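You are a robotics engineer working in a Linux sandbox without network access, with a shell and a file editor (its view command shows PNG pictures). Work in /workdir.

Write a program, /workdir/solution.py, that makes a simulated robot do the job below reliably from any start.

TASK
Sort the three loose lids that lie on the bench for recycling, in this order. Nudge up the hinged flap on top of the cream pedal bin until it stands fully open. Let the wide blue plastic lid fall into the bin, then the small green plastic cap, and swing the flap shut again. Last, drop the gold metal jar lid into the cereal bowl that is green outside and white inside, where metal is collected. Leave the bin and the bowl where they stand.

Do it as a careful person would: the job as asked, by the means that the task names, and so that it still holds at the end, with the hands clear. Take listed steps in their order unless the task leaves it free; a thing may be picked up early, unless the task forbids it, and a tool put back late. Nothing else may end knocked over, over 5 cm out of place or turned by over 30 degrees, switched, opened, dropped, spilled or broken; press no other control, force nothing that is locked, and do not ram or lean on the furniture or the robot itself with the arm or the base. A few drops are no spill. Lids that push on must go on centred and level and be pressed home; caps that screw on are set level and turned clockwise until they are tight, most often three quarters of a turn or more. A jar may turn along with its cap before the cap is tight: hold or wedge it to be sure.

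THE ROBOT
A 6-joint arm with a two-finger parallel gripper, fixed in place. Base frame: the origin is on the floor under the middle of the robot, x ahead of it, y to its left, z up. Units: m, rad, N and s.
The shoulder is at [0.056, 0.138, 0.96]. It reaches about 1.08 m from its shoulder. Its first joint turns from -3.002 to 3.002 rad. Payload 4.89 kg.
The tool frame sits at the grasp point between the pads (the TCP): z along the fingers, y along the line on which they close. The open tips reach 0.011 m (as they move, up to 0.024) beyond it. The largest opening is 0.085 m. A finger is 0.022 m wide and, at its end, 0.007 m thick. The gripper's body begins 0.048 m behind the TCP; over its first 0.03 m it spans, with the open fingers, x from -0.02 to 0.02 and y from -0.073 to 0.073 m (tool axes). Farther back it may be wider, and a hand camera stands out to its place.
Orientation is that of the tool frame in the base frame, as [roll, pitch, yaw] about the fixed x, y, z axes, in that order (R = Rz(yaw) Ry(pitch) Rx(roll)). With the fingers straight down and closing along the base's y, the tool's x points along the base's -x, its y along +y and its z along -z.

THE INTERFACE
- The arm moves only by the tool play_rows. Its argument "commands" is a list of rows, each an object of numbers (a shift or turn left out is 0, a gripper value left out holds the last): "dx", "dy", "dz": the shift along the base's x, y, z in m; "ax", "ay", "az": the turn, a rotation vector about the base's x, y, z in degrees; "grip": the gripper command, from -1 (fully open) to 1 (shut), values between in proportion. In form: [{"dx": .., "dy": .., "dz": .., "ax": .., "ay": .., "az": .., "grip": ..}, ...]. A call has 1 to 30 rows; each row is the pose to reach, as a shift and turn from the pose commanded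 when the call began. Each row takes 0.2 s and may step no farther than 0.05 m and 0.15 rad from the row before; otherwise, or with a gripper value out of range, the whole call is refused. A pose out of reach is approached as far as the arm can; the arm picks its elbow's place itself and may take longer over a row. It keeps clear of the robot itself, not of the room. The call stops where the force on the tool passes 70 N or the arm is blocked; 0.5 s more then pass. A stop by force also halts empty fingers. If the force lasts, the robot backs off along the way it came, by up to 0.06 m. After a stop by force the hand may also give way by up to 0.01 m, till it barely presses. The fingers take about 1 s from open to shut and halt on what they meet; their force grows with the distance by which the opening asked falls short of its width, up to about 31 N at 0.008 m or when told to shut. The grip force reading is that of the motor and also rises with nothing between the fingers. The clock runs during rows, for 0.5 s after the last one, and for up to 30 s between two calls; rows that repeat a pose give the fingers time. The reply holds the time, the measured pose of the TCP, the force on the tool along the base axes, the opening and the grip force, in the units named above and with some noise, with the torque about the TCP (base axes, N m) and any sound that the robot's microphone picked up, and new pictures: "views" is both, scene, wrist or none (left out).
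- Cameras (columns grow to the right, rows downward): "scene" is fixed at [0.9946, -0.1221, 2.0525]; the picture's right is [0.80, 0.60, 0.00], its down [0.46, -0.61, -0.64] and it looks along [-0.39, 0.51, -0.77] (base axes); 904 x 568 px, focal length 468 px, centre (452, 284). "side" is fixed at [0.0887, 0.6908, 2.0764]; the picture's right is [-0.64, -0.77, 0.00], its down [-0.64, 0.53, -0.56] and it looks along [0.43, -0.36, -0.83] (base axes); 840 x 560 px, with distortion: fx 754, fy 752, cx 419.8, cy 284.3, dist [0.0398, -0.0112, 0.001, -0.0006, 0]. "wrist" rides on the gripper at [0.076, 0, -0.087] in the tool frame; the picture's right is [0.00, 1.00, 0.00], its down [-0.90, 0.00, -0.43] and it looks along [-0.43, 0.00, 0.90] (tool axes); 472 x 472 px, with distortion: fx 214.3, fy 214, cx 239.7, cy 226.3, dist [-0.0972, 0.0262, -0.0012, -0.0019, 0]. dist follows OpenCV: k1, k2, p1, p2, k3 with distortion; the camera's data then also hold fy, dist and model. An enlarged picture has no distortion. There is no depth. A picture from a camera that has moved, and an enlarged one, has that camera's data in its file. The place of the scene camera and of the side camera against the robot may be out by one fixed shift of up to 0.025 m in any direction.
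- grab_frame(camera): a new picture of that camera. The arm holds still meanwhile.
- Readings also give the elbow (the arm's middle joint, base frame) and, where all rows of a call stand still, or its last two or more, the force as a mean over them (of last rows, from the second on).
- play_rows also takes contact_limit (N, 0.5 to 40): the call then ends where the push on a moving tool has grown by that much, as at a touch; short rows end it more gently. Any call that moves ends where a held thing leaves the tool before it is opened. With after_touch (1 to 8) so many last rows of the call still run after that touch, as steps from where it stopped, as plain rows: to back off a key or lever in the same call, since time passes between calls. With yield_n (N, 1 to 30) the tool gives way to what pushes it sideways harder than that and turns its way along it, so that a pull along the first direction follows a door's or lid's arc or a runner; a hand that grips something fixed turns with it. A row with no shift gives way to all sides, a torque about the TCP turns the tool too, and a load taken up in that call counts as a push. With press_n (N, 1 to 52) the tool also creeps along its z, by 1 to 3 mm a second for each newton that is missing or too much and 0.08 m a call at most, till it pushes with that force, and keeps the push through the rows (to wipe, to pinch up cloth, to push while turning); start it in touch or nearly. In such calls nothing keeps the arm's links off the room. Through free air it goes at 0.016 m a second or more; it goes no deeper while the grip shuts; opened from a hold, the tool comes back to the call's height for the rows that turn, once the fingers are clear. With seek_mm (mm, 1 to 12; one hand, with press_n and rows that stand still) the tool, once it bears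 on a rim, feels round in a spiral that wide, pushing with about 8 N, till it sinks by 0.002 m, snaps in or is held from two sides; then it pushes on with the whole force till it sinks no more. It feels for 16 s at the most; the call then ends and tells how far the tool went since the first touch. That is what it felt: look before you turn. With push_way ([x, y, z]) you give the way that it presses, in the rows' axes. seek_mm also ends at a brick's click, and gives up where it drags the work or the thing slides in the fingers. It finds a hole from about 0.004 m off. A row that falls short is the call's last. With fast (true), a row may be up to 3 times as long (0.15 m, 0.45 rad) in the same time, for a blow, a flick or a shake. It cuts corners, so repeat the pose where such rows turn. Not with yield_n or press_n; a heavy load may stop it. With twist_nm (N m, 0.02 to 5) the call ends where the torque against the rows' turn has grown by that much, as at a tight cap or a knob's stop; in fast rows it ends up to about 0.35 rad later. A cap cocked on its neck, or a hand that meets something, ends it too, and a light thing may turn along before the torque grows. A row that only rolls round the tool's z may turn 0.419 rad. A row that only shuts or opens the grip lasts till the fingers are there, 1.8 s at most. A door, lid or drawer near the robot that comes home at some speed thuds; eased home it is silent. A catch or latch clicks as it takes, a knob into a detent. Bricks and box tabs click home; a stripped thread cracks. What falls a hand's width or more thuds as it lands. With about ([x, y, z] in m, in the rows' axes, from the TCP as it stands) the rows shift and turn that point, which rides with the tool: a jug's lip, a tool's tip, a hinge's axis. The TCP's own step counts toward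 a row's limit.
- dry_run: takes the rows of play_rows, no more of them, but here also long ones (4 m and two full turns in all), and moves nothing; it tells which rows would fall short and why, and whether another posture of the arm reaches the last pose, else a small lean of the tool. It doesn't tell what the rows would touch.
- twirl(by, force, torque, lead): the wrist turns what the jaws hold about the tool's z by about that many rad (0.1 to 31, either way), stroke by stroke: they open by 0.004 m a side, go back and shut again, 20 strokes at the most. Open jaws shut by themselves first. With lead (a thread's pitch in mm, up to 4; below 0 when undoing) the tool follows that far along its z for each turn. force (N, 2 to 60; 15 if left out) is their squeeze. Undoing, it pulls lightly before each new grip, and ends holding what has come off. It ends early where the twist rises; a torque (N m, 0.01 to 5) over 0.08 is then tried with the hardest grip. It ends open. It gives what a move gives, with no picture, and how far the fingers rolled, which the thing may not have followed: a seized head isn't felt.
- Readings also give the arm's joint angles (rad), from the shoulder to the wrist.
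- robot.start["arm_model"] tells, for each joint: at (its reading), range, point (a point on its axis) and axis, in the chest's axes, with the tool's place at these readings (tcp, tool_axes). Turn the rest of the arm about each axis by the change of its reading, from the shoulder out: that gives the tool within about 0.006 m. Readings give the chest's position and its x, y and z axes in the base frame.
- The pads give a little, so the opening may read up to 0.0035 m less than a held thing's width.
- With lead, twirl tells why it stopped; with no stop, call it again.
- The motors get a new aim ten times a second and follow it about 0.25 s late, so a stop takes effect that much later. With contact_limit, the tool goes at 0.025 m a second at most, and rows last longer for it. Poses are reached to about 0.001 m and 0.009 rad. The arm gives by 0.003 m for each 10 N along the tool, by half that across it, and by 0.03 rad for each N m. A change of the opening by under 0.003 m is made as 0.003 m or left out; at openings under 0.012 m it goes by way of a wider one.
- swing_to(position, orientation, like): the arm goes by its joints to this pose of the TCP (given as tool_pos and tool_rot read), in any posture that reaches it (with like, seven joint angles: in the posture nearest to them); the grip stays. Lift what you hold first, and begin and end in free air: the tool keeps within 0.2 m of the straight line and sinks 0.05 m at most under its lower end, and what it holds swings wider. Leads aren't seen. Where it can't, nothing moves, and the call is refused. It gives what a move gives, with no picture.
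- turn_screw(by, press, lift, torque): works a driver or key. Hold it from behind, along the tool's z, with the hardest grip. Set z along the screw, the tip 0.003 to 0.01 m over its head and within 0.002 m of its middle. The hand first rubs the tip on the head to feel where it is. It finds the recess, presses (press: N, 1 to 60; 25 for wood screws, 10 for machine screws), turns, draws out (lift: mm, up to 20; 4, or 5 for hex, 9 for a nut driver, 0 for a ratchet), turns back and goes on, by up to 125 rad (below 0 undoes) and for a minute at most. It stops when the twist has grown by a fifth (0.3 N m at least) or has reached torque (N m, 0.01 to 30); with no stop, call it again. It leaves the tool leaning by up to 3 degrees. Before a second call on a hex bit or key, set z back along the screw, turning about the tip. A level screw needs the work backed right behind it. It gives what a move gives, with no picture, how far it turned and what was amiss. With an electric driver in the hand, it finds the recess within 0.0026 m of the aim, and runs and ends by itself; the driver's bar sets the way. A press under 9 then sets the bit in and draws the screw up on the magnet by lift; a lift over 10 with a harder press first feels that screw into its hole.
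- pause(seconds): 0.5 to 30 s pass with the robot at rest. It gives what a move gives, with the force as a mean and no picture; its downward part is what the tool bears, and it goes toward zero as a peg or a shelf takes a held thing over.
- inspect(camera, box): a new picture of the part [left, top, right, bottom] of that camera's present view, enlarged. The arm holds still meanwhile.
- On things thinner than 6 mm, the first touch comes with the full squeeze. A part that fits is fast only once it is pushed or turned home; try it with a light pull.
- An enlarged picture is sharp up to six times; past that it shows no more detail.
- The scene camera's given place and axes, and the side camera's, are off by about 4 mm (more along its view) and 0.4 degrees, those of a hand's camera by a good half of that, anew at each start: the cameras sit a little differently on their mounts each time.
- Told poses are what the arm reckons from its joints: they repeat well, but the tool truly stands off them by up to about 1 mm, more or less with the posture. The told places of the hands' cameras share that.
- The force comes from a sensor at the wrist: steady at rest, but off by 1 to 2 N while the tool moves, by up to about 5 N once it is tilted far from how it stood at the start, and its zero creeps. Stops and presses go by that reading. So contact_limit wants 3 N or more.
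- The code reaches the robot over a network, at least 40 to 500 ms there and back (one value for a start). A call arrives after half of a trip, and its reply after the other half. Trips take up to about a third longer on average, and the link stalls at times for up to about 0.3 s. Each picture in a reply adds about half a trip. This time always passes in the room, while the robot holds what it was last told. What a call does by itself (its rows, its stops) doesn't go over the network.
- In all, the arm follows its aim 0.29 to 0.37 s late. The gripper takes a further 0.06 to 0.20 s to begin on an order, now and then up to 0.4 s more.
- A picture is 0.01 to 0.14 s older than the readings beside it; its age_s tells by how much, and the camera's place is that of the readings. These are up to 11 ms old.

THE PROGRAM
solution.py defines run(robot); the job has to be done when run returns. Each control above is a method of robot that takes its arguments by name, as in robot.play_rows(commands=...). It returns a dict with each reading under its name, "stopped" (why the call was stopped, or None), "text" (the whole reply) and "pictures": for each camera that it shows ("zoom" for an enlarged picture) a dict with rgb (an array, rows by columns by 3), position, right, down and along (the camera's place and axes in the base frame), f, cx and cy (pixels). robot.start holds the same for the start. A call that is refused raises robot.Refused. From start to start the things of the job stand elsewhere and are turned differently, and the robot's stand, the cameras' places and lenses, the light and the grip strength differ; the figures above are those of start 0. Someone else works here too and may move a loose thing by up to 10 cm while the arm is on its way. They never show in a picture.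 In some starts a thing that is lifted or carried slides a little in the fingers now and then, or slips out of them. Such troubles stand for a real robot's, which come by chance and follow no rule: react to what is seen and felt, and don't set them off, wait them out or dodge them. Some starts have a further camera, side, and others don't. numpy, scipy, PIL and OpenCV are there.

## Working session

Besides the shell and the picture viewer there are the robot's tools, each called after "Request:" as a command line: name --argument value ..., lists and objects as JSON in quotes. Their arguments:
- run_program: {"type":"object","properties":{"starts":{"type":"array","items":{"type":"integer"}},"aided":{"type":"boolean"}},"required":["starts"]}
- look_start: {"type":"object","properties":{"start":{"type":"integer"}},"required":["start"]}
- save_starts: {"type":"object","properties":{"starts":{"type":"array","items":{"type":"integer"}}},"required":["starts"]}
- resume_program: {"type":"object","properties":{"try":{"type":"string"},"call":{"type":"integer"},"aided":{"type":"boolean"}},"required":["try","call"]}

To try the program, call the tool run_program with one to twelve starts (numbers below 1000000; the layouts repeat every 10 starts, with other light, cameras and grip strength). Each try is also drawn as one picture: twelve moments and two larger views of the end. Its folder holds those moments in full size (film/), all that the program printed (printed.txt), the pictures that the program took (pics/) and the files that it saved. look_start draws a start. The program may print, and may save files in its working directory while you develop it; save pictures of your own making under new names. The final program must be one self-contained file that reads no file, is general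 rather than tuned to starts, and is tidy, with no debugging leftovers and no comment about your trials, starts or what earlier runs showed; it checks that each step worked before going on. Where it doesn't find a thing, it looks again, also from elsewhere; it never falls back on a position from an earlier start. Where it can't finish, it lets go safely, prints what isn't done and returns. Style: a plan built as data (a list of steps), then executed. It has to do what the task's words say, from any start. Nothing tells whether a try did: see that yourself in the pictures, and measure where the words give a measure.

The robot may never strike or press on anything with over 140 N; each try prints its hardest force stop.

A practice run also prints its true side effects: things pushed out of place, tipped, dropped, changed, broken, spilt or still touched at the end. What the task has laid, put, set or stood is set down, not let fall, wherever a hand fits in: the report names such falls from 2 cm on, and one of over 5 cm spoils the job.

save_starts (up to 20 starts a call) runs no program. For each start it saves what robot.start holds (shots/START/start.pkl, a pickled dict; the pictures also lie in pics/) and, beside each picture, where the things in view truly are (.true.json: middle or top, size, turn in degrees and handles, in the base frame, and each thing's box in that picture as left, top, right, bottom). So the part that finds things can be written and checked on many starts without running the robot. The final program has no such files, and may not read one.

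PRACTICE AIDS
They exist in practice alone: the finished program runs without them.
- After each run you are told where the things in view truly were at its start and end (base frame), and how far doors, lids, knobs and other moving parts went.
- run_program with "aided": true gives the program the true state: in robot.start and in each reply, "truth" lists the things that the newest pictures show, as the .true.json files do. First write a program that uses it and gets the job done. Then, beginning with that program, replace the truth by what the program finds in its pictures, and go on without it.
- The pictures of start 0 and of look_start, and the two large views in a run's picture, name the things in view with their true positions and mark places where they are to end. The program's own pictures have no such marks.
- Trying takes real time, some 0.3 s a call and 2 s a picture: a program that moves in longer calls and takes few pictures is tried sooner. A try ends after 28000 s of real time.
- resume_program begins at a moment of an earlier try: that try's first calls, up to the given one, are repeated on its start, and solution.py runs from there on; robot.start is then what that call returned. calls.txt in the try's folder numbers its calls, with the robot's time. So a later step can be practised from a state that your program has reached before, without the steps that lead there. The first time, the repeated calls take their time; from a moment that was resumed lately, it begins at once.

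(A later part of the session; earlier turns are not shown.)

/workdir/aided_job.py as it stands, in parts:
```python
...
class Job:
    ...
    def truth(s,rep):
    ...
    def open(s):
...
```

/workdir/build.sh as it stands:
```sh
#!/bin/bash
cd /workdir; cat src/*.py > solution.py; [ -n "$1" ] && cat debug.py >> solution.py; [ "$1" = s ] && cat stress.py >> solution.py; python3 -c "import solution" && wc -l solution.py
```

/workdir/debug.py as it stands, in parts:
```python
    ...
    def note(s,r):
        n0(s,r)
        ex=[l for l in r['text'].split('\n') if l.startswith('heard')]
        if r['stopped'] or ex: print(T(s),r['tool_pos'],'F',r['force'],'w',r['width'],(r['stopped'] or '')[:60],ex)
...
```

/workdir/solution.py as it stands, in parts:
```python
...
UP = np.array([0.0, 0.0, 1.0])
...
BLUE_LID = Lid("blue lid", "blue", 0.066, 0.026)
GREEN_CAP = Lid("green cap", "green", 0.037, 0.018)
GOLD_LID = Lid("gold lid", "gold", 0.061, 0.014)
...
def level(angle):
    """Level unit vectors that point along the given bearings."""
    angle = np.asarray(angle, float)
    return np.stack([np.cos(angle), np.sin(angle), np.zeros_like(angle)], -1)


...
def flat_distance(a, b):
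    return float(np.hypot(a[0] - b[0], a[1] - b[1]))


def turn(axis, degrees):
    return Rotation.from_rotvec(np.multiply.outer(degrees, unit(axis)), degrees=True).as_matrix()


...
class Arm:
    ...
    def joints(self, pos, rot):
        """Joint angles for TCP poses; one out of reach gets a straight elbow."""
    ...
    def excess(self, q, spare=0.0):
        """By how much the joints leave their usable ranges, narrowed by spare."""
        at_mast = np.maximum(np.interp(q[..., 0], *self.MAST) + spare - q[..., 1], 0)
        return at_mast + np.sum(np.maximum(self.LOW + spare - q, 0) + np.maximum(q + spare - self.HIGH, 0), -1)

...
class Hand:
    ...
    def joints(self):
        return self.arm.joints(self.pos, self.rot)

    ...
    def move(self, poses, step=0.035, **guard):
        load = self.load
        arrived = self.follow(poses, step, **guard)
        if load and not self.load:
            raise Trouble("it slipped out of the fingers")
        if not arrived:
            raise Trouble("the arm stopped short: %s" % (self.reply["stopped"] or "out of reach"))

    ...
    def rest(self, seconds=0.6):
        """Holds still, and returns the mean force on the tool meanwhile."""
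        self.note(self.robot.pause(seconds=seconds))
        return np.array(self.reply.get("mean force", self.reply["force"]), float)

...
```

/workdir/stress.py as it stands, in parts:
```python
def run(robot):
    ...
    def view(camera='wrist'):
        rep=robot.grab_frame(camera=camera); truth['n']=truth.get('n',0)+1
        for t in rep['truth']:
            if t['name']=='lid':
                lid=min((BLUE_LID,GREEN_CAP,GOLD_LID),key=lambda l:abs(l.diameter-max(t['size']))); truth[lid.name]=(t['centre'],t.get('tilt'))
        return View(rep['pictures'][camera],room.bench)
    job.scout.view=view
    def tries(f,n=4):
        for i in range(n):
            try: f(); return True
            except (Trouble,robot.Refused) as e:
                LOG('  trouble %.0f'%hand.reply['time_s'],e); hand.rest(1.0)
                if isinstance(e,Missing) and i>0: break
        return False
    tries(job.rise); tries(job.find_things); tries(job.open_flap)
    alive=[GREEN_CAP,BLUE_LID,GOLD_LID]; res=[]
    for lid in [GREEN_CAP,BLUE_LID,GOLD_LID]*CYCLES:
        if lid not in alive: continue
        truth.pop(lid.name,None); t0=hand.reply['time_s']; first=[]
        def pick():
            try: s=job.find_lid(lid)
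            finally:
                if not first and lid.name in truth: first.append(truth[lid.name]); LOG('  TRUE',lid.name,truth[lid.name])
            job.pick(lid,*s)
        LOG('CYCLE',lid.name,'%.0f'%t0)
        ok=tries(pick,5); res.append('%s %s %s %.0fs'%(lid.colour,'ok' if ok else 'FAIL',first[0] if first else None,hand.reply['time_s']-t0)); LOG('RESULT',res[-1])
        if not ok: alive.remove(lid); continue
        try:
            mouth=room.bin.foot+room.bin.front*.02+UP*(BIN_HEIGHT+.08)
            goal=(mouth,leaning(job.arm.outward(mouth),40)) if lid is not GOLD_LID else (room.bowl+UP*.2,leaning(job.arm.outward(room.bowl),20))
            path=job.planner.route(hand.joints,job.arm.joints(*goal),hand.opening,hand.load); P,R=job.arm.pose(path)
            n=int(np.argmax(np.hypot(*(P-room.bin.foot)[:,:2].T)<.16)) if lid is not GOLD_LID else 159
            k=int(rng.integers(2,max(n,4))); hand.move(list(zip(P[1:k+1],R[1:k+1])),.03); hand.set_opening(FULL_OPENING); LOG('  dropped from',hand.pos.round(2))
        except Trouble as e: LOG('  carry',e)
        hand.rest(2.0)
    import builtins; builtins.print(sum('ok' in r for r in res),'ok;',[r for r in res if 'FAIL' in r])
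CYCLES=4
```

Request:
run_program --starts '[22,27,28,29]'

```text
start 22: the program ran to its end; ended at 274 s after 125 calls; force stops 0; side effects: none; picture: runs/012_start22/film.png
truly, at the start (base frame, m): pedal bin lid middle [0.515, 0.517, 1.263], turned to -0.0 degrees (shut 0.0, open 94.0); lid middle [0.87, 0.163, 0.913], turned -45.0 degrees; pedal bin middle [0.516, 0.516, 1.072], turned -135.0 degrees; lid middle [0.7, 0.276, 0.909], turned -45.0 degrees; lid middle [0.799, 0.233, 0.907], turned -45.0 degrees; cereal bowl middle [0.873, 0.416, 0.934], turned 59.0 degrees
truly, at the end (base frame, m): pedal bin lid middle [0.515, 0.517, 1.263], turned to -0.0 degrees (shut 0.0, open 94.0); lid middle [0.53, 0.554, 0.937], turned -84.0 degrees; pedal bin middle [0.516, 0.516, 1.072], turned -135.0 degrees; lid middle [0.485, 0.506, 0.933], turned -51.0 degrees; lid middle [0.876, 0.418, 0.915], turned -38.0 degrees; cereal bowl middle [0.873, 0.416, 0.934], turned 59.0 degrees; mug middle [1.089, 0.198, 0.947], turned 155.0 degrees; kitchen scale tare button middle [1.067, 0.508, 0.919], slid to -0.0 (shut 0.0, open 0.002); sink stopper middle [1.16, 0.339, 0.917], turned -45.0 degrees; mug middle [0.658, 0.615, 0.947], turned -75.0 degrees; kettle lid middle [0.858, 0.739, 1.115], turned to -0.0 degrees (shut 0.0, open 82.0)
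truly, parts that move: pedal bin lid turns from 0 (shut) to 94 (open) degrees: -0 at the start, -0 to 94 on the way, -0 at the end; kettle lid turns from 0 (shut) to 82 (open) degrees: -0 at the start, -0 to -0 on the way, -0 at the end; kitchen scale tare button slides from 0 (shut) to 2 (open) mm: -0 at the start, -0 to -0 on the way, -0 at the end; pedal turns from 0 (shut) to 6 (open) degrees: -0 at the start, -0 to -0 on the way, -0 at the end; toaster browning dial turns from 0 (shut) to 250 (open) degrees: 100 at the start, 100 to 100 on the way, 100 at the end; toaster cancel button slides from 0 (shut) to 2 (open) mm: -0 at the start, -0 to -0 on the way, -0 at the end; toaster lever slides from 0 (shut) to 76 (open) mm: -0 at the start, -0 to -0 on the way, -0 at the end; cutlery drawer slides from 0 (shut) to 380 (open) mm: 0.1 at the start, 0.1 to 0.1 on the way, 0.1 at the end
All steps are done.

start 27: the program ran to its end; ended at 251 s after 124 calls; force stops 0; side effects: none; picture: runs/012_start27/film.png
truly, at the start (base frame, m): pedal bin lid middle [0.48, 0.482, 1.263], turned to -0.0 degrees (shut 0.0, open 94.0); lid middle [0.834, 0.127, 0.913], turned -45.0 degrees; pedal bin middle [0.481, 0.481, 1.072], turned -135.0 degrees; lid middle [0.665, 0.24, 0.909], turned -45.0 degrees; lid middle [0.764, 0.198, 0.907], turned -45.0 degrees; cereal bowl middle [0.905, 0.362, 0.934], turned -122.0 degrees
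truly, at the end (base frame, m): pedal bin lid middle [0.48, 0.482, 1.263], turned to -0.0 degrees (shut 0.0, open 94.0); lid middle [0.416, 0.434, 0.937], turned -60.0 degrees; pedal bin middle [0.481, 0.481, 1.072], turned -135.0 degrees; lid middle [0.47, 0.505, 0.944], turned 28.0 degrees; lid middle [0.913, 0.364, 0.918], turned -32.0 degrees; cereal bowl middle [0.905, 0.362, 0.934], turned -122.0 degrees; mug middle [1.054, 0.163, 0.947], turned 155.0 degrees; kitchen scale tare button middle [1.032, 0.473, 0.919], slid to -0.0 (shut 0.0, open 0.002); sink stopper middle [1.124, 0.304, 0.917], turned -45.0 degrees; kitchen scale middle [1.054, 0.573, 0.909], turned -45.0 degrees; measuring jug middle [1.209, 0.46, 0.972], turned -45.0 degrees; kettle lid middle [0.823, 0.704, 1.115], turned to -0.0 degrees (shut 0.0, open 82.0)
truly, parts that move: pedal bin lid turns from 0 (shut) to 94 (open) degrees: -0 at the start, -0 to 94 on the way, -0 at the end; kitchen scale tare button slides from 0 (shut) to 2 (open) mm: -0 at the start, -0 to -0 on the way, -0 at the end; kettle lid turns from 0 (shut) to 82 (open) degrees: -0 at the start, -0 to -0 on the way, -0 at the end; pedal turns from 0 (shut) to 6 (open) degrees: -0 at the start, -0 to -0 on the way, -0 at the end; toaster browning dial turns from 0 (shut) to 250 (open) degrees: 100 at the start, 100 to 100 on the way, 100 at the end; toaster cancel button slides from 0 (shut) to 2 (open) mm: -0 at the start, -0 to -0 on the way, -0 at the end; toaster lever slides from 0 (shut) to 76 (open) mm: -0 at the start, -0 to -0 on the way, -0 at the end; cutlery drawer slides from 0 (shut) to 380 (open) mm: 0.1 at the start, 0.1 to 0.1 on the way, 0.1 at the end
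All steps are done.

start 28: the program ran to its end; ended at 274 s after 108 calls; force stops 0; side effects: none; picture: runs/012_start28/film.png
truly, at the start (base frame, m): pedal bin lid middle [0.438, 0.499, 1.263], turned to -0.0 degrees (shut 0.0, open 94.0); lid middle [0.87, 0.163, 0.913], turned -45.0 degrees; pedal bin middle [0.438, 0.5, 1.072], turned 47.0 degrees; lid middle [0.7, 0.276, 0.909], turned -45.0 degrees; lid middle [0.799, 0.233, 0.907], turned -45.0 degrees; cereal bowl middle [0.908, 0.447, 0.934], turned 86.0 degrees; pedal middle [0.547, 0.398, 0.939], turned to -0.0 degrees (shut 0.0, open 6.0)
truly, at the end (base frame, m): pedal bin lid middle [0.438, 0.498, 1.263], turned to -0.0 degrees (shut 0.0, open 94.0); lid middle [0.468, 0.504, 0.937], turned -81.0 degrees; pedal bin middle [0.437, 0.499, 1.072], turned 46.0 degrees; lid middle [0.423, 0.462, 0.933], turned -65.0 degrees; lid middle [0.921, 0.452, 0.921], turned -39.0 degrees; cereal bowl middle [0.908, 0.447, 0.934], turned 86.0 degrees; kitchen scale tare button middle [1.067, 0.508, 0.919], slid to -0.0 (shut 0.0, open 0.002); mug middle [1.089, 0.198, 0.947], turned 155.0 degrees; kettle lid middle [0.858, 0.739, 1.115], turned to -0.0 degrees (shut 0.0, open 82.0); sink stopper middle [1.16, 0.339, 0.917], turned -45.0 degrees; pedal middle [0.546, 0.396, 0.939], turned to -0.0 degrees (shut 0.0, open 6.0); mug middle [0.658, 0.615, 0.947], turned -75.0 degrees; kitchen scale middle [1.089, 0.608, 0.909], turned -45.0 degrees; kettle middle [0.839, 0.759, 1.014], turned 135.0 degrees; measuring jug middle [1.245, 0.495, 0.972], turned -45.0 degrees; kettle base middle [0.861, 0.737, 0.911], turned 135.0 degrees
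truly, parts that move: pedal bin lid turns from 0 (shut) to 94 (open) degrees: -0 at the start, -0 to 94 on the way, -0 at the end; pedal turns from 0 (shut) to 6 (open) degrees: -0 at the start, -0 to -0 on the way, -0 at the end; kitchen scale tare button slides from 0 (shut) to 2 (open) mm: -0 at the start, -0 to -0 on the way, -0 at the end; kettle lid turns from 0 (shut) to 82 (open) degrees: -0 at the start, -0 to -0 on the way, -0 at the end; cutlery drawer slides from 0 (shut) to 380 (open) mm: 0.1 at the start, 0.1 to 0.1 on the way, 0.1 at the end; towel drawer slides from 0 (shut) to 380 (open) mm: 0 at the start, 0 to 0 on the way, 0 at the end
All steps are done.

start 29: the program ran to its end; ended at 270 s after 125 calls; force stops 0; side effects: none; picture: runs/012_start29/film.png
truly, at the start (base frame, m): pedal bin lid middle [0.445, 0.517, 1.263], turned to -0.0 degrees (shut 0.0, open 94.0); lid middle [0.799, 0.163, 0.913], turned -45.0 degrees; pedal bin middle [0.445, 0.516, 1.072], turned -135.0 degrees; lid middle [0.629, 0.276, 0.909], turned -45.0 degrees; lid middle [0.728, 0.233, 0.907], turned -45.0 degrees; cereal bowl middle [0.849, 0.438, 0.934], turned 42.0 degrees
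truly, at the end (base frame, m): pedal bin lid middle [0.445, 0.517, 1.263], turned to -0.0 degrees (shut 0.0, open 94.0); lid middle [0.381, 0.465, 0.937], turned -63.0 degrees; pedal bin middle [0.445, 0.516, 1.072], turned -135.0 degrees; lid middle [0.417, 0.503, 0.933], turned -46.0 degrees; lid middle [0.852, 0.439, 0.915], turned -38.0 degrees; cereal bowl middle [0.849, 0.438, 0.934], turned 42.0 degrees; mug middle [1.018, 0.198, 0.947], turned 155.0 degrees; kitchen scale tare button middle [0.996, 0.508, 0.919], slid to -0.0 (shut 0.0, open 0.002); sink stopper middle [1.089, 0.339, 0.917], turned -45.0 degrees; kettle lid middle [0.788, 0.739, 1.115], turned to -0.0 degrees (shut 0.0, open 82.0); kitchen scale middle [1.018, 0.608, 0.909], turned -45.0 degrees; mug middle [0.587, 0.615, 0.947], turned -75.0 degrees; measuring jug middle [1.174, 0.495, 0.972], turned -45.0 degrees; kettle middle [0.768, 0.759, 1.014], turned 135.0 degrees
truly, parts that move: pedal bin lid turns from 0 (shut) to 94 (open) degrees: -0 at the start, -0 to 94 on the way, -0 at the end; kitchen scale tare button slides from 0 (shut) to 2 (open) mm: -0 at the start, -0 to -0 on the way, -0 at the end; kettle lid turns from 0 (shut) to 82 (open) degrees: -0 at the start, -0 to -0 on the way, -0 at the end; pedal turns from 0 (shut) to 6 (open) degrees: -0 at the start, -0 to -0 on the way, -0 at the end; toaster browning dial turns from 0 (shut) to 250 (open) degrees: 100 at the start, 100 to 100 on the way, 100 at the end; toaster cancel button slides from 0 (shut) to 2 (open) mm: -0 at the start, -0 to -0 on the way, -0 at the end; toaster lever slides from 0 (shut) to 76 (open) mm: -0 at the start, -0 to -0 on the way, -0 at the end; towel drawer slides from 0 (shut) to 380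 (open) mm: 0 at the start, 0 to 0 on the way, 0 at the end
All steps are done.
```

```bash
cd /workdir && cp solution.py good_dev_012.py && ./build.sh s
```

```text
1240 solution.py
```

Request:
run_program --starts '[2,3,6,9]' --aided true

```text
start 2: the program ran to its end; ended at 434 s after 235 calls; force stops 0; side effects: cooking oil bottle/cap on the floor; coffee jar/cap on the floor; coffee jar/cap was dropped, not set down; cooking oil bottle/cap was dropped, not set down; picture: runs/013_start2/film.png
truly, at the start (base frame, m): pedal bin lid middle [0.515, 0.517, 1.263], turned to -0.0 degrees (shut 0.0, open 94.0); lid middle [0.87, 0.163, 0.913], turned -45.0 degrees; pedal bin middle [0.516, 0.516, 1.072], turned -135.0 degrees; lid middle [0.7, 0.276, 0.909], turned -45.0 degrees; lid middle [0.799, 0.233, 0.907], turned -45.0 degrees; cereal bowl middle [0.873, 0.416, 0.934], turned 59.0 degrees
truly, at the end (base frame, m): pedal bin lid middle [0.621, 0.412, 1.374], turned to 94.0 degrees (shut 0.0, open 94.0); pedal bin middle [0.516, 0.516, 1.072], turned -135.0 degrees; lid middle [0.873, 0.415, 0.915], turned -27.0 degrees; cereal bowl middle [0.873, 0.417, 0.934], turned 60.0 degrees; kitchen scale tare button middle [1.067, 0.508, 0.919], slid to -0.0 (shut 0.0, open 0.002); mug middle [1.089, 0.198, 0.947], turned 155.0 degrees; sink stopper middle [1.16, 0.339, 0.917], turned -45.0 degrees; kettle lid middle [0.858, 0.739, 1.115], turned to -0.0 degrees (shut 0.0, open 82.0); mug middle [0.658, 0.615, 0.947], turned -75.0 degrees; kitchen scale middle [1.089, 0.608, 0.909], turned -45.0 degrees; kettle middle [0.839, 0.759, 1.014], turned 135.0 degrees; measuring jug middle [1.245, 0.495, 0.972], turned -45.0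 degrees
truly, parts that move: pedal bin lid turns from 0 (shut) to 94 (open) degrees: -0 at the start, -0 to 94 on the way, 94 at the end; kettle lid turns from 0 (shut) to 82 (open) degrees: -0 at the start, -0 to -0 on the way, -0 at the end; kitchen scale tare button slides from 0 (shut) to 2 (open) mm: -0 at the start, -0 to -0 on the way, -0 at the end; pedal turns from 0 (shut) to 6 (open) degrees: -0 at the start, -0 to -0 on the way, -0 at the end; toaster browning dial turns from 0 (shut) to 250 (open) degrees: 100 at the start, 100 to 100 on the way, 100 at the end; toaster cancel button slides from 0 (shut) to 2 (open) mm: -0 at the start, -0 to -0 on the way, -0 at the end; toaster lever slides from 0 (shut) to 76 (open) mm: -0 at the start, -0 to -0 on the way, -0 at the end; towel drawer slides from 0 (shut) to 380 (open) mm: 0 at the start, 0 to 0 on the way, 0 at the end
3 ok; ['green FAIL ([1.093, 0.395, 0.009], 0) 41s', 'blue FAIL None 61s', 'gold FAIL ([0.874, 0.414, 0.915], 0) 138s']

start 3: the program ran to its end; ended at 582 s after 297 calls; force stops 0; side effects: cooking oil bottle/cap on the floor; coffee jar/cap on the floor; jam jar/cap was dropped, not set down; coffee jar/cap was dropped, not set down; picture: runs/013_start3/film.png
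truly, at the start (base frame, m): pedal bin lid middle [0.674, 0.132, 1.263], turned to -0.0 degrees (shut 0.0, open 94.0); lid middle [0.73, -0.35, 0.913], turned -90.0 degrees; pedal bin middle [0.674, 0.131, 1.072], turned 176.0 degrees; lid middle [0.69, -0.15, 0.909], turned -90.0 degrees; lid middle [0.73, -0.25, 0.907], turned -90.0 degrees; cereal bowl middle [0.927, -0.249, 0.934], turned 66.0 degrees; pedal middle [0.684, 0.281, 0.939], turned to -0.0 degrees (shut 0.0, open 6.0)
truly, at the end (base frame, m): pedal bin lid middle [0.664, -0.017, 1.374], turned to 94.0 degrees (shut 0.0, open 94.0); lid middle [0.687, -1.191, 0.013], turned 67.0 degrees; pedal bin middle [0.674, 0.131, 1.072], turned 176.0 degrees; lid middle [0.931, -0.251, 0.915], turned 156.0 degrees; cereal bowl middle [0.93, -0.251, 0.934], turned 64.0 degrees; kitchen scale tare button middle [1.114, -0.245, 0.919], slid to -0.0 (shut 0.0, open 0.002); mug middle [0.91, -0.48, 0.947], turned 110.0 degrees; kettle lid middle [1.129, 0.065, 1.115], turned to -0.0 degrees (shut 0.0, open 82.0); sink stopper middle [1.06, -0.43, 0.917], turned -90.0 degrees; kitchen scale middle [1.2, -0.19, 0.909], turned -90.0 degrees; mug middle [0.9, 0.12, 0.947], turned -120.0 degrees; kettle middle [1.13, 0.093, 1.014], turned 90.0 degrees; measuring jug middle [1.23, -0.38, 0.972], turned -90.0 degrees; kettle base middle [1.13, 0.062, 0.911], turned 90.0 degrees
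truly, parts that move: pedal bin lid turns from 0 (shut) to 94 (open) degrees: -0 at the start, -0 to 94 on the way, 94 at the end; pedal turns from 0 (shut) to 6 (open) degrees: -0 at the start, -0 to -0 on the way, -0 at the end; kitchen scale tare button slides from 0 (shut) to 2 (open) mm: -0 at the start, -0 to -0 on the way, -0 at the end; kettle lid turns from 0 (shut) to 82 (open) degrees: -0 at the start, -0 to -0 on the way, -0 at the end; toaster browning dial turns from 0 (shut) to 250 (open) degrees: 100 at the start, 100 to 100 on the way, 100 at the end; toaster cancel button slides from 0 (shut) to 2 (open) mm: -0 at the start, -0 to -0 on the way, -0 at the end; kettle switch turns from 0 (shut) to 14 (open) degrees: 0 at the start, 0 to 0 on the way, 0 at the end
8 ok; ['green FAIL ([1.145, -0.963, 0.018], 90) 34s', 'gold FAIL ([0.931, -0.25, 0.915], 180) 142s']

start 6: the program ran to its end; ended at 435 s after 236 calls; force stops 0; side effects: coffee jar/cap on the floor; picture: runs/013_start6/film.png
truly, at the start (base frame, m): pedal bin lid middle [0.672, 0.05, 1.263], turned to -0.0 degrees (shut 0.0, open 94.0); lid middle [0.73, -0.5, 0.913], turned -90.0 degrees; pedal bin middle [0.672, 0.051, 1.072], turned -10.0 degrees; lid middle [0.69, -0.3, 0.909], turned -90.0 degrees; lid middle [0.73, -0.4, 0.907], turned -90.0 degrees; cereal bowl middle [0.938, -0.405, 0.934], turned -43.0 degrees; pedal middle [0.646, -0.097, 0.939], turned to -0.0 degrees (shut 0.0, open 6.0)
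truly, at the end (base frame, m): pedal bin lid middle [0.698, 0.197, 1.374], turned to 94.0 degrees (shut 0.0, open 94.0); lid middle [-1.21, -1.256, 0.033], turned 31.0 degrees; pedal bin middle [0.672, 0.051, 1.072], turned -10.0 degrees; lid middle [0.834, -0.055, 0.918], turned -43.0 degrees; lid middle [0.961, -0.592, 0.907], turned -117.0 degrees; cereal bowl middle [0.938, -0.405, 0.934], turned -43.0 degrees; kettle lid middle [1.129, -0.085, 1.115], turned to -0.0 degrees (shut 0.0, open 82.0); pedal middle [0.646, -0.097, 0.939], turned to -0.0 degrees (shut 0.0, open 6.0); mug middle [0.9, -0.03, 0.947], turned -120.0 degrees
truly, parts that move: pedal bin lid turns from 0 (shut) to 94 (open) degrees: -0 at the start, -0 to 94 on the way, 94 at the end; pedal turns from 0 (shut) to 6 (open) degrees: -0 at the start, -0 to -0 on the way, -0 at the end; kitchen scale tare button slides from 0 (shut) to 2 (open) mm: -0 at the start, -0 to -0 on the way, -0 at the end; kettle lid turns from 0 (shut) to 82 (open) degrees: -0 at the start, -0 to -0 on the way, -0 at the end; towel drawer slides from 0 (shut) to 380 (open) mm: 0 at the start, 0 to 0 on the way, 0 at the end; cutlery drawer slides from 0 (shut) to 380 (open) mm: 0.1 at the start, 0.1 to 0.1 on the way, 0.1 at the end; toaster browning dial turns from 0 (shut) to 250 (open) degrees: 100 at the start, 100 to 100 on the way, 100 at the end; toaster lever slides from 0 (shut) to 76 (open) mm: -0 at the start, -0 to -0 on the way, -0 at the end
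7 ok; ['gold FAIL ([0.961, -0.592, 0.907], 180) 23s', 'blue FAIL ([-1.21, -1.256, 0.033], 90) 68s']

start 9: the program ran to its end; ended at 414 s after 221 calls; force stops 0; side effects: cooking oil bottle/cap on the floor; coffee jar/cap on the floor; coffee jar/cap was dropped, not set down; cooking oil bottle/cap was dropped, not set down; picture: runs/013_start9/film.png
truly, at the start (base frame, m): pedal bin lid middle [0.445, 0.517, 1.263], turned to -0.0 degrees (shut 0.0, open 94.0); lid middle [0.799, 0.163, 0.913], turned -45.0 degrees; pedal bin middle [0.445, 0.516, 1.072], turned -135.0 degrees; lid middle [0.629, 0.276, 0.909], turned -45.0 degrees; lid middle [0.728, 0.233, 0.907], turned -45.0 degrees; cereal bowl middle [0.849, 0.438, 0.934], turned 42.0 degrees
truly, at the end (base frame, m): pedal bin lid middle [0.55, 0.412, 1.374], turned to 94.0 degrees (shut 0.0, open 94.0); pedal bin middle [0.445, 0.516, 1.072], turned -135.0 degrees; lid middle [0.728, 0.234, 0.907], turned -45.0 degrees; cereal bowl middle [0.849, 0.438, 0.934], turned 42.0 degrees; teaspoon middle [1.025, -0.106, 0.907], turned -45.0 degrees
truly, parts that move: pedal bin lid turns from 0 (shut) to 94 (open) degrees: -0 at the start, -0 to 94 on the way, 94 at the end; kitchen scale tare button slides from 0 (shut) to 2 (open) mm: -0 at the start, -0 to -0 on the way, -0 at the end; kettle lid turns from 0 (shut) to 82 (open) degrees: -0 at the start, -0 to -0 on the way, -0 at the end; pedal turns from 0 (shut) to 6 (open) degrees: -0 at the start, -0 to -0 on the way, -0 at the end; toaster browning dial turns from 0 (shut) to 250 (open) degrees: 100 at the start, 100 to 100 on the way, 100 at the end; toaster cancel button slides from 0 (shut) to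 2 (open) mm: -0 at the start, -0 to -0 on the way, -0 at the end; toaster lever slides from 0 (shut) to 76 (open) mm: -0 at the start, -0 to -0 on the way, -0 at the end; towel drawer slides from 0 (shut) to 380 (open) mm: 0 at the start, 0 to 0 on the way, 0 at the end
3 ok; ['gold FAIL ([0.728, 0.233, 0.907], 0) 44s', 'green FAIL None 46s', 'blue FAIL ([0.128, -0.586, 0.013], 180) 111s']
```

```bash
cd /workdir; for s in 2 3 6 9; do echo == $s; grep -E 'RESULT|dropped|trouble|carry' runs/013_start$s/log.txt | cut -c1-130; done; grep -A22 'CYCLE gold' runs/013_start9/log.txt | cut -c1-150
```

```text
== 2
RESULT green ok ([0.7, 0.276, 0.909], 0) 34s
  dropped from [0.7  0.27 1.43]
RESULT blue ok ([0.87, 0.163, 0.913], 0) 36s
  dropped from [0.71 0.32 1.55]
RESULT gold ok ([0.802, 0.23, 0.907], 0) 33s
  dropped from [0.86 0.38 1.1 ]
  trouble 211 the green cap is nowhere to be seen
  trouble 232 the green cap is nowhere to be seen
RESULT green FAIL ([1.093, 0.395, 0.009], 0) 41s
  trouble 263 the blue lid is nowhere to be seen
  trouble 293 the blue lid is nowhere to be seen
RESULT blue FAIL None 61s
  trouble 322 the gold lid is no longer in front of the hand
  trouble 354 the fingers closed to 0.047 m, not on the gold lid
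  trouble 376 the gold lid is no longer in front of the hand
  trouble 408 the fingers closed to 0.047 m, not on the gold lid
  trouble 432 the gold lid is no longer in front of the hand
RESULT gold FAIL ([0.874, 0.414, 0.915], 0) 138s
== 3
RESULT green ok ([0.69, -0.15, 0.909], 0) 33s
  dropped from [ 0.68 -0.14  1.22]
RESULT blue ok ([0.73, -0.35, 0.913], 0) 31s
  dropped from [ 0.73 -0.29  1.41]
RESULT gold ok ([0.73, -0.25, 0.907], 0) 29s
  dropped from [ 0.85 -0.25  1.12]
  trouble 189 the green cap is nowhere to be seen
  trouble 208 the green cap is nowhere to be seen
RESULT green FAIL ([1.145, -0.963, 0.018], 90) 34s
  trouble 243 the blue lid did not come up with the hand
RESULT blue ok ([0.68, -0.197, 0.913], 180) 63s
  dropped from [ 0.68 -0.14  1.55]
RESULT gold ok ([0.802, -0.223, 0.907], 180) 34s
  dropped from [ 0.83 -0.23  1.13]
RESULT blue ok ([0.879, -0.167, 0.913], 180) 35s
  dropped from [ 0.85 -0.18  1.46]
RESULT gold ok ([0.822, -0.246, 0.907], 180) 32s
  dropped from [ 0.92 -0.24  1.11]
RESULT blue ok ([0.756, -0.138, 0.913], 0) 31s
  dropped from [ 0.75 -0.13  1.52]
  trouble 462 the gold lid is no longer in front of the hand
  trouble 500 the fingers closed to 0.047 m, not on the gold lid
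  trouble 535 the fingers closed to 0.047 m, not on the gold lid
  trouble 557 the gold lid is no longer in front of the hand
  trouble 580 the gold lid is no longer in front of the hand
RESULT gold FAIL ([0.931, -0.25, 0.915], 180) 142s
== 6
RESULT green ok ([0.69, -0.3, 0.909], 0) 34s
  dropped from [ 0.69 -0.25  1.22]
RESULT blue ok ([0.73, -0.5, 0.913], 0) 32s
  dropped from [ 0.69 -0.19  1.37]
RESULT gold ok ([0.73, -0.4, 0.907], 0) 32s
  dropped from [ 0.81 -0.4   1.19]
RESULT green ok ([0.911, -0.307, 0.909], 180) 33s
  dropped from [ 0.83 -0.2   1.28]
RESULT blue ok ([0.659, -0.145, 0.934], 122) 38s
  dropped from [ 0.67 -0.16  1.25]
  trouble 274 the gold lid lies where the hand cannot take it
  trouble 278 the gold lid lies where the hand cannot take it
  trouble 282 the gold lid lies where the hand cannot take it
  trouble 286 the gold lid lies where the hand cannot take it
  trouble 289 the gold lid lies where the hand cannot take it
RESULT gold FAIL ([0.961, -0.592, 0.907], 180) 23s
RESULT green ok ([0.839, -0.21, 0.918], 90) 30s
  dropped from [ 0.82 -0.22  1.21]
  trouble 358 the blue lid is nowhere to be seen
  trouble 393 the blue lid is nowhere to be seen
RESULT blue FAIL ([-1.21, -1.256, 0.033], 90) 68s
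RESULT green ok ([0.905, -0.284, 0.909], 180) 34s
  dropped from [ 0.8  -0.16  1.28]
== 9
RESULT green ok ([0.629, 0.276, 0.909], 0) 37s
  dropped from [0.56 0.36 1.58]
RESULT blue ok ([0.799, 0.163, 0.913], 0) 36s
  dropped from [0.72 0.24 1.4 ]
  trouble 187 the gold lid is nowhere to be seen
  trouble 209 the gold lid is nowhere to be seen
RESULT gold FAIL ([0.728, 0.233, 0.907], 0) 44s
  trouble 232 the green cap is nowhere to be seen
  trouble 255 the green cap is nowhere to be seen
RESULT green FAIL None 46s
RESULT blue ok ([0.768, 0.247, 0.921], 16) 36s
  dropped from [0.61 0.38 1.58]
  trouble 357 the blue lid is nowhere to be seen
  trouble 412 the blue lid is nowhere to be seen
RESULT blue FAIL ([0.128, -0.586, 0.013], 180) 111s
CYCLE gold lid 167
      spot_lid [0.728, 0.241, 0.91] 0.30 eye[0.58, -0.14, 2.06]
      spot_lid [0.728, 0.237, 0.91] 0.23 eye[0.73, 0.24, 1.26]
      spot_lid  eye[0.07, 0.6, 2.06]
      spot_lid [0.725, 0.236, 0.91] 0.26 eye[0.62, 0.28, 1.36]
      spot_lid [0.717, 0.233, 0.934] 0.24E-131 eye[0.73, 0.34, 1.35]
      spot_lid [0.714, 0.23, 0.91] 0.24 eye[0.81, 0.09, 1.36]
      spot_lid  eye[0.81, 0.16, 1.32]
      spot_lid  eye[0.82, -0.11, 1.35]
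  TRUE gold lid ([0.728, 0.233, 0.907], 0)
  trouble 187 the gold lid is nowhere to be seen
      spot_lid [0.728, 0.241, 0.91] 0.31 eye[0.58, -0.14, 2.06]
      spot_lid [0.726, 0.237, 0.91] 0.22 eye[0.73, 0.24, 1.26]
      spot_lid  eye[0.07, 0.6, 2.06]
      spot_lid [0.727, 0.236, 0.91] 0.27 eye[0.62, 0.28, 1.36]
      spot_lid [0.716, 0.234, 0.934] 0.25E44 eye[0.73, 0.34, 1.35]
      spot_lid [0.715, 0.231, 0.91] 0.23 eye[0.81, 0.09, 1.36]
      spot_lid  eye[0.81, 0.16, 1.32]
      spot_lid  eye[0.82, -0.11, 1.35]
  trouble 209 the gold lid is nowhere to be seen
RESULT gold FAIL ([0.728, 0.233, 0.907], 0) 44s
CYCLE green cap 211
      spot_lid  eye[0.63, 0.28, 1.26]
```

```bash
cd /workdir && python3 - <<'E'
s=open('stress.py').read()
i=s.index("        try:\n            mouth=room.bin.foot"); j=s.index("        hand.rest(2.0)\n    import")
s=s[:i]+'''        try:
            home=homes.setdefault(lid.name,hand.pos.copy()); g=job.grasps[-1]
            h=rng.uniform(.25,.5); tilt=TILT(rng); ax=level(rng.uniform(0,6.28))
            rot=turn(ax,tilt)@hand.rot
            top=np.array([*(home[:2]+rng.normal(0,.01,2)),room.bench+h])
            while job.arm.excess(job.arm.joints(top,rot))>0 and top[2]>1.1: top[2]-=.02
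            hand.move([(top-UP*.05,rot)],.03)
            rows=[dict(dz=.025),dict(dz=.05,grip=1-2*min(hand.opening+.02,.085)/.085)]
            hand.load=0.0; hand.note(robot.play_rows(commands=rows)); hand.asked_opening=.085; hand.rest(3.0)
            truth.pop(lid.name,None)
            for c in robot.start['pictures']:
                if lid.name not in truth: view(c)
            t=truth.get(lid.name); LOG('DROP',lid.colour,'h %.2f tilt %.0f ->'%(top[2]-.9,tilt),'lost' if t is None else 'moved %.2f z %.2f tilt %s'%(flat_distance(t[0],top),t[0][2],t[1]))
        except Trouble as e: LOG('  carry',e)
'''+s[j:]
s=s.replace("alive=[GREEN_CAP,BLUE_LID,GOLD_LID]; res=[]","alive=[GREEN_CAP,BLUE_LID]; res=[]; homes={}").replace("; tries(job.open_flap)","").replace("CYCLES=4","CYCLES=6\nTILT=lambda rng: rng.choice([0,0,3])")
open('stress2.py','w').write(s)
E
cat src/*.py debug.py stress2.py > solution.py
```

```text
(no output)
```

Request:
run_program --starts '[3,6]' --aided true

```text
start 3: the program ran to its end; ended at 546 s after 272 calls; force stops 0; side effects: none; picture: runs/014_start3/film.png
truly, at the start (base frame, m): pedal bin lid middle [0.674, 0.132, 1.263], turned to -0.0 degrees (shut 0.0, open 94.0); lid middle [0.73, -0.35, 0.913], turned -90.0 degrees; pedal bin middle [0.674, 0.131, 1.072], turned 176.0 degrees; lid middle [0.69, -0.15, 0.909], turned -90.0 degrees; lid middle [0.73, -0.25, 0.907], turned -90.0 degrees; cereal bowl middle [0.927, -0.249, 0.934], turned 66.0 degrees; pedal middle [0.684, 0.281, 0.939], turned to -0.0 degrees (shut 0.0, open 6.0)
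truly, at the end (base frame, m): pedal bin lid middle [0.674, 0.132, 1.263], turned to -0.0 degrees (shut 0.0, open 94.0); lid middle [0.704, -0.349, 0.913], turned 66.0 degrees; pedal bin middle [0.674, 0.131, 1.072], turned 176.0 degrees; lid middle [0.612, -0.025, 0.909], turned -69.0 degrees; lid middle [0.73, -0.25, 0.907], turned -90.0 degrees; cereal bowl middle [0.927, -0.249, 0.934], turned 66.0 degrees; mug middle [0.91, -0.48, 0.947], turned 110.0 degrees
truly, parts that move: pedal bin lid turns from 0 (shut) to 94 (open) degrees: -0 at the start, -0 to -0 on the way, -0 at the end; pedal turns from 0 (shut) to 6 (open) degrees: -0 at the start, -0 to -0 on the way, -0 at the end; kitchen scale tare button slides from 0 (shut) to 2 (open) mm: -0 at the start, -0 to -0 on the way, -0 at the end; kettle lid turns from 0 (shut) to 82 (open) degrees: -0 at the start, -0 to -0 on the way, -0 at the end; towel drawer slides from 0 (shut) to 380 (open) mm: 0 at the start, 0 to 0 on the way, 0 at the end; cutlery drawer slides from 0 (shut) to 380 (open) mm: 0.1 at the start, 0.1 to 0.1 on the way, 0.1 at the end
12 ok; []

start 6: the program ran to its end; ended at 546 s after 274 calls; force stops 0; side effects: cooking oil bottle/cap on the floor; picture: runs/014_start6/film.png
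truly, at the start (base frame, m): pedal bin lid middle [0.672, 0.05, 1.263], turned to -0.0 degrees (shut 0.0, open 94.0); lid middle [0.73, -0.5, 0.913], turned -90.0 degrees; pedal bin middle [0.672, 0.051, 1.072], turned -10.0 degrees; lid middle [0.69, -0.3, 0.909], turned -90.0 degrees; lid middle [0.73, -0.4, 0.907], turned -90.0 degrees; cereal bowl middle [0.938, -0.405, 0.934], turned -43.0 degrees; pedal middle [0.646, -0.097, 0.939], turned to -0.0 degrees (shut 0.0, open 6.0)
truly, at the end (base frame, m): pedal bin lid middle [0.672, 0.05, 1.263], turned to -0.0 degrees (shut 0.0, open 94.0); lid middle [0.678, -0.433, 0.913], turned 49.0 degrees; pedal bin middle [0.672, 0.051, 1.072], turned -10.0 degrees; lid middle [0.73, -0.399, 0.907], turned -89.0 degrees; cereal bowl middle [0.938, -0.405, 0.934], turned -43.0 degrees; mug middle [0.91, -0.63, 0.947], turned 110.0 degrees; sink stopper middle [1.06, -0.58, 0.917], turned -90.0 degrees; pedal middle [0.646, -0.097, 0.939], turned to -0.0 degrees (shut 0.0, open 6.0)
truly, parts that move: pedal bin lid turns from 0 (shut) to 94 (open) degrees: -0 at the start, -0 to -0 on the way, -0 at the end; pedal turns from 0 (shut) to 6 (open) degrees: -0 at the start, -0 to -0 on the way, -0 at the end; kitchen scale tare button slides from 0 (shut) to 2 (open) mm: -0 at the start, -0 to -0 on the way, -0 at the end; kettle lid turns from 0 (shut) to 82 (open) degrees: -0 at the start, -0 to -0 on the way, -0 at the end; towel drawer slides from 0 (shut) to 380 (open) mm: 0 at the start, 0 to 0 on the way, 0 at the end; cutlery drawer slides from 0 (shut) to 380 (open) mm: 0.1 at the start, 0.1 to 0.1 on the way, 0.1 at the end
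11 ok; ['green FAIL ([1.28, -0.197, 0.009], 180) 65s']
```

```bash
cd /workdir; grep -hE 'DROP|trouble|carry' runs/014_start*/log.txt | cut -c1-130
```

```text
DROP green h 0.35 tilt 0 -> moved 0.08 z 0.91 tilt 180
DROP blue h 0.26 tilt 0 -> moved 0.03 z 0.91 tilt 180
DROP green h 0.27 tilt 0 -> moved 0.05 z 0.91 tilt 0
DROP blue h 0.31 tilt 3 -> moved 0.03 z 0.91 tilt 0
DROP green h 0.29 tilt 0 -> moved 0.00 z 0.91 tilt 0
  trouble 247 the blue lid did not come up with the hand
DROP blue h 0.30 tilt 0 -> moved 0.05 z 0.91 tilt 180
DROP green h 0.41 tilt 0 -> moved 0.00 z 0.91 tilt 0
DROP blue h 0.35 tilt 3 -> moved 0.09 z 0.91 tilt 180
DROP green h 0.34 tilt 0 -> moved 0.00 z 0.91 tilt 0
DROP blue h 0.30 tilt 3 -> moved 0.01 z 0.91 tilt 180
DROP green h 0.38 tilt 3 -> moved 0.17 z 0.91 tilt 180
DROP blue h 0.33 tilt 0 -> moved 0.02 z 0.91 tilt 180
DROP green h 0.38 tilt 0 -> moved 0.03 z 0.91 tilt 180
DROP blue h 0.30 tilt 0 -> moved 0.03 z 0.91 tilt 180
DROP green h 0.34 tilt 0 -> moved 0.00 z 0.91 tilt 180
DROP blue h 0.26 tilt 0 -> moved 0.01 z 0.91 tilt 180
DROP green h 0.39 tilt 0 -> moved 0.09 z 0.91 tilt 180
DROP blue h 0.26 tilt 3 -> moved 0.04 z 0.91 tilt 180
DROP green h 0.30 tilt 3 -> moved 0.00 z 0.91 tilt 180
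DROP blue h 0.34 tilt 3 -> moved 0.03 z 0.91 tilt 0
DROP green h 0.28 tilt 0 -> moved 0.62 z 0.02 tilt 90
DROP blue h 0.19 tilt 0 -> moved 0.02 z 0.91 tilt 180
  trouble 472 the green cap is nowhere to be seen
  trouble 505 the green cap is nowhere to be seen
DROP blue h 0.26 tilt 0 -> moved 0.06 z 0.91 tilt 0
```

```bash
cd /workdir && grep -B9 'did not come up' runs/014_start3/log.txt runs/013_start3/log.txt | cut -d/ -f3- | cut -c9-170; grep -h '^bowl' runs/00[78]*/printed.txt | tr '\n' ';'; echo; grep -A30 'CYCLE gold lid 29' runs/013_start2/log.txt | cut -c1-150 | head -24
```

```text
CYCLE blue lid 210
      spot_lid [0.705, -0.368, 0.914] 0.50 [0.901, -0.474, 0.934] 0.28E-27 eye[0.75, -0.36, 1.27]
      spot_lid [0.705, -0.367, 0.914] 0.51 [0.918, -0.474, 0.914] 0.22 eye[0.71, -0.37, 1.27]
  TRUE blue lid ([0.704, -0.37, 0.913], 0)
      choose_grasp [0.705, -0.367, 0.914] w0.066 cl45 tilt0
      spot_lid [0.704, -0.365, 0.914] 0.53 eye[0.65, -0.31, 1.07]
 236.8 [0.7039, -0.3648, 0.9115] F [-0.4, -0.2, 1.9] w 0.0851 stopped in row 13: the force on the tool changed by as much  []
 239.4 grip [0.704, -0.365, 0.921] 0.0643
 241.1 [0.7043, -0.3655, 1.0127] F [-0.4, -0.1, 0.1] w 0.0525 stopped in row 7: the held thing left the tool; the commande []
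  trouble 247 the blue lid did not come up with the hand

CYCLE blue lid 210
      spot_lid [0.679, -0.196, 0.913] 0.43 [0.903, -0.476, 0.933] 0.29E-35 eye[0.73, -0.35, 1.26]
      spot_lid [0.68, -0.193, 0.913] 0.43 [0.91, -0.476, 0.933] 0.24E-52 eye[0.68, -0.19, 1.26]
  TRUE blue lid ([0.68, -0.197, 0.913], 180)
      choose_grasp [0.68, -0.193, 0.913] w0.066 cl45 tilt0
      spot_lid [0.682, -0.195, 0.913] 0.43 eye[0.63, -0.14, 1.07]
 235.4 [0.6818, -0.1949, 0.9112] F [-0.1, -0.5, 0.9] w 0.0851 stopped in row 12: the force on the tool changed by as much  []
 237.9 grip [0.682, -0.195, 0.921] 0.0656
 241.3 [0.6811, -0.1946, 1.1283] F [-0.6, -0.1, 0.0] w 0.0525 stopped in row 14: the held thing left the tool; the command ['heard: thud']
  trouble 243 the blue lid did not come up with the hand
bowl 30 0.06;bowl 0 0.05;bowl 20 0.05;bowl 20 0.05;bowl 0 0.05;bowl 10 0.05;bowl 20 0.05;bowl 30 0.06;bowl 20 0.05;
CYCLE gold lid 295
      spot_lid  eye[0.8, 0.23, 1.26]
      spot_lid [0.868, 0.415, 0.917] 0.35 [-0.397, -0.266, 0.932] 0.16E-81 eye[1.03, -0.01, 2.05]
      spot_lid [0.872, 0.413, 0.917] 0.45 eye[0.8, 0.39, 1.26]
  TRUE gold lid ([0.874, 0.414, 0.915], 0)
      choose_grasp [0.872, 0.413, 0.917] w0.061 cl150 tilt-30
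      spot_lid [0.897, 0.452, 0.917] 0.15 eye[0.8, 0.29, 1.02]
  trouble 322 the gold lid is no longer in front of the hand
      spot_lid [0.873, 0.413, 0.917] 0.46 eye[0.8, 0.39, 1.26]
      choose_grasp [0.873, 0.413, 0.917] w0.061 cl330 tilt30
      spot_lid [0.87, 0.414, 0.917] 0.54 eye[0.87, 0.4, 1.1]
 346.1 [0.8642, 0.4033, 0.9464] F [2.0, 2.5, 1.9] w 0.0812 stopped in row 14: the force on the tool changed by as much  []
  trouble 354 the fingers closed to 0.047 m, not on the gold lid
      spot_lid [0.872, 0.413, 0.917] 0.47 eye[0.8, 0.39, 1.26]
      choose_grasp [0.872, 0.413, 0.917] w0.061 cl120 tilt-30
      spot_lid [0.901, 0.434, 0.917] 0.15 eye[0.75, 0.34, 1.03]
  trouble 376 the gold lid is no longer in front of the hand
      spot_lid [0.872, 0.413, 0.917] 0.48 eye[0.8, 0.39, 1.26]
      choose_grasp [0.872, 0.413, 0.917] w0.061 cl300 tilt30
      spot_lid [0.87, 0.416, 0.917] 0.60 eye[0.86, 0.41, 1.1]
 400.4 [0.8607, 0.4111, 0.9459] F [1.6, 2.1, 3.4] w 0.0812 stopped in row 14: the force on the tool changed by as much  []
  trouble 408 the fingers closed to 0.047 m, not on the gold lid
      spot_lid [0.872, 0.414, 0.917] 0.47 eye[0.8, 0.39, 1.26]
      choose_grasp [0.872, 0.414, 0.917] w0.061 cl165 tilt-30
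```

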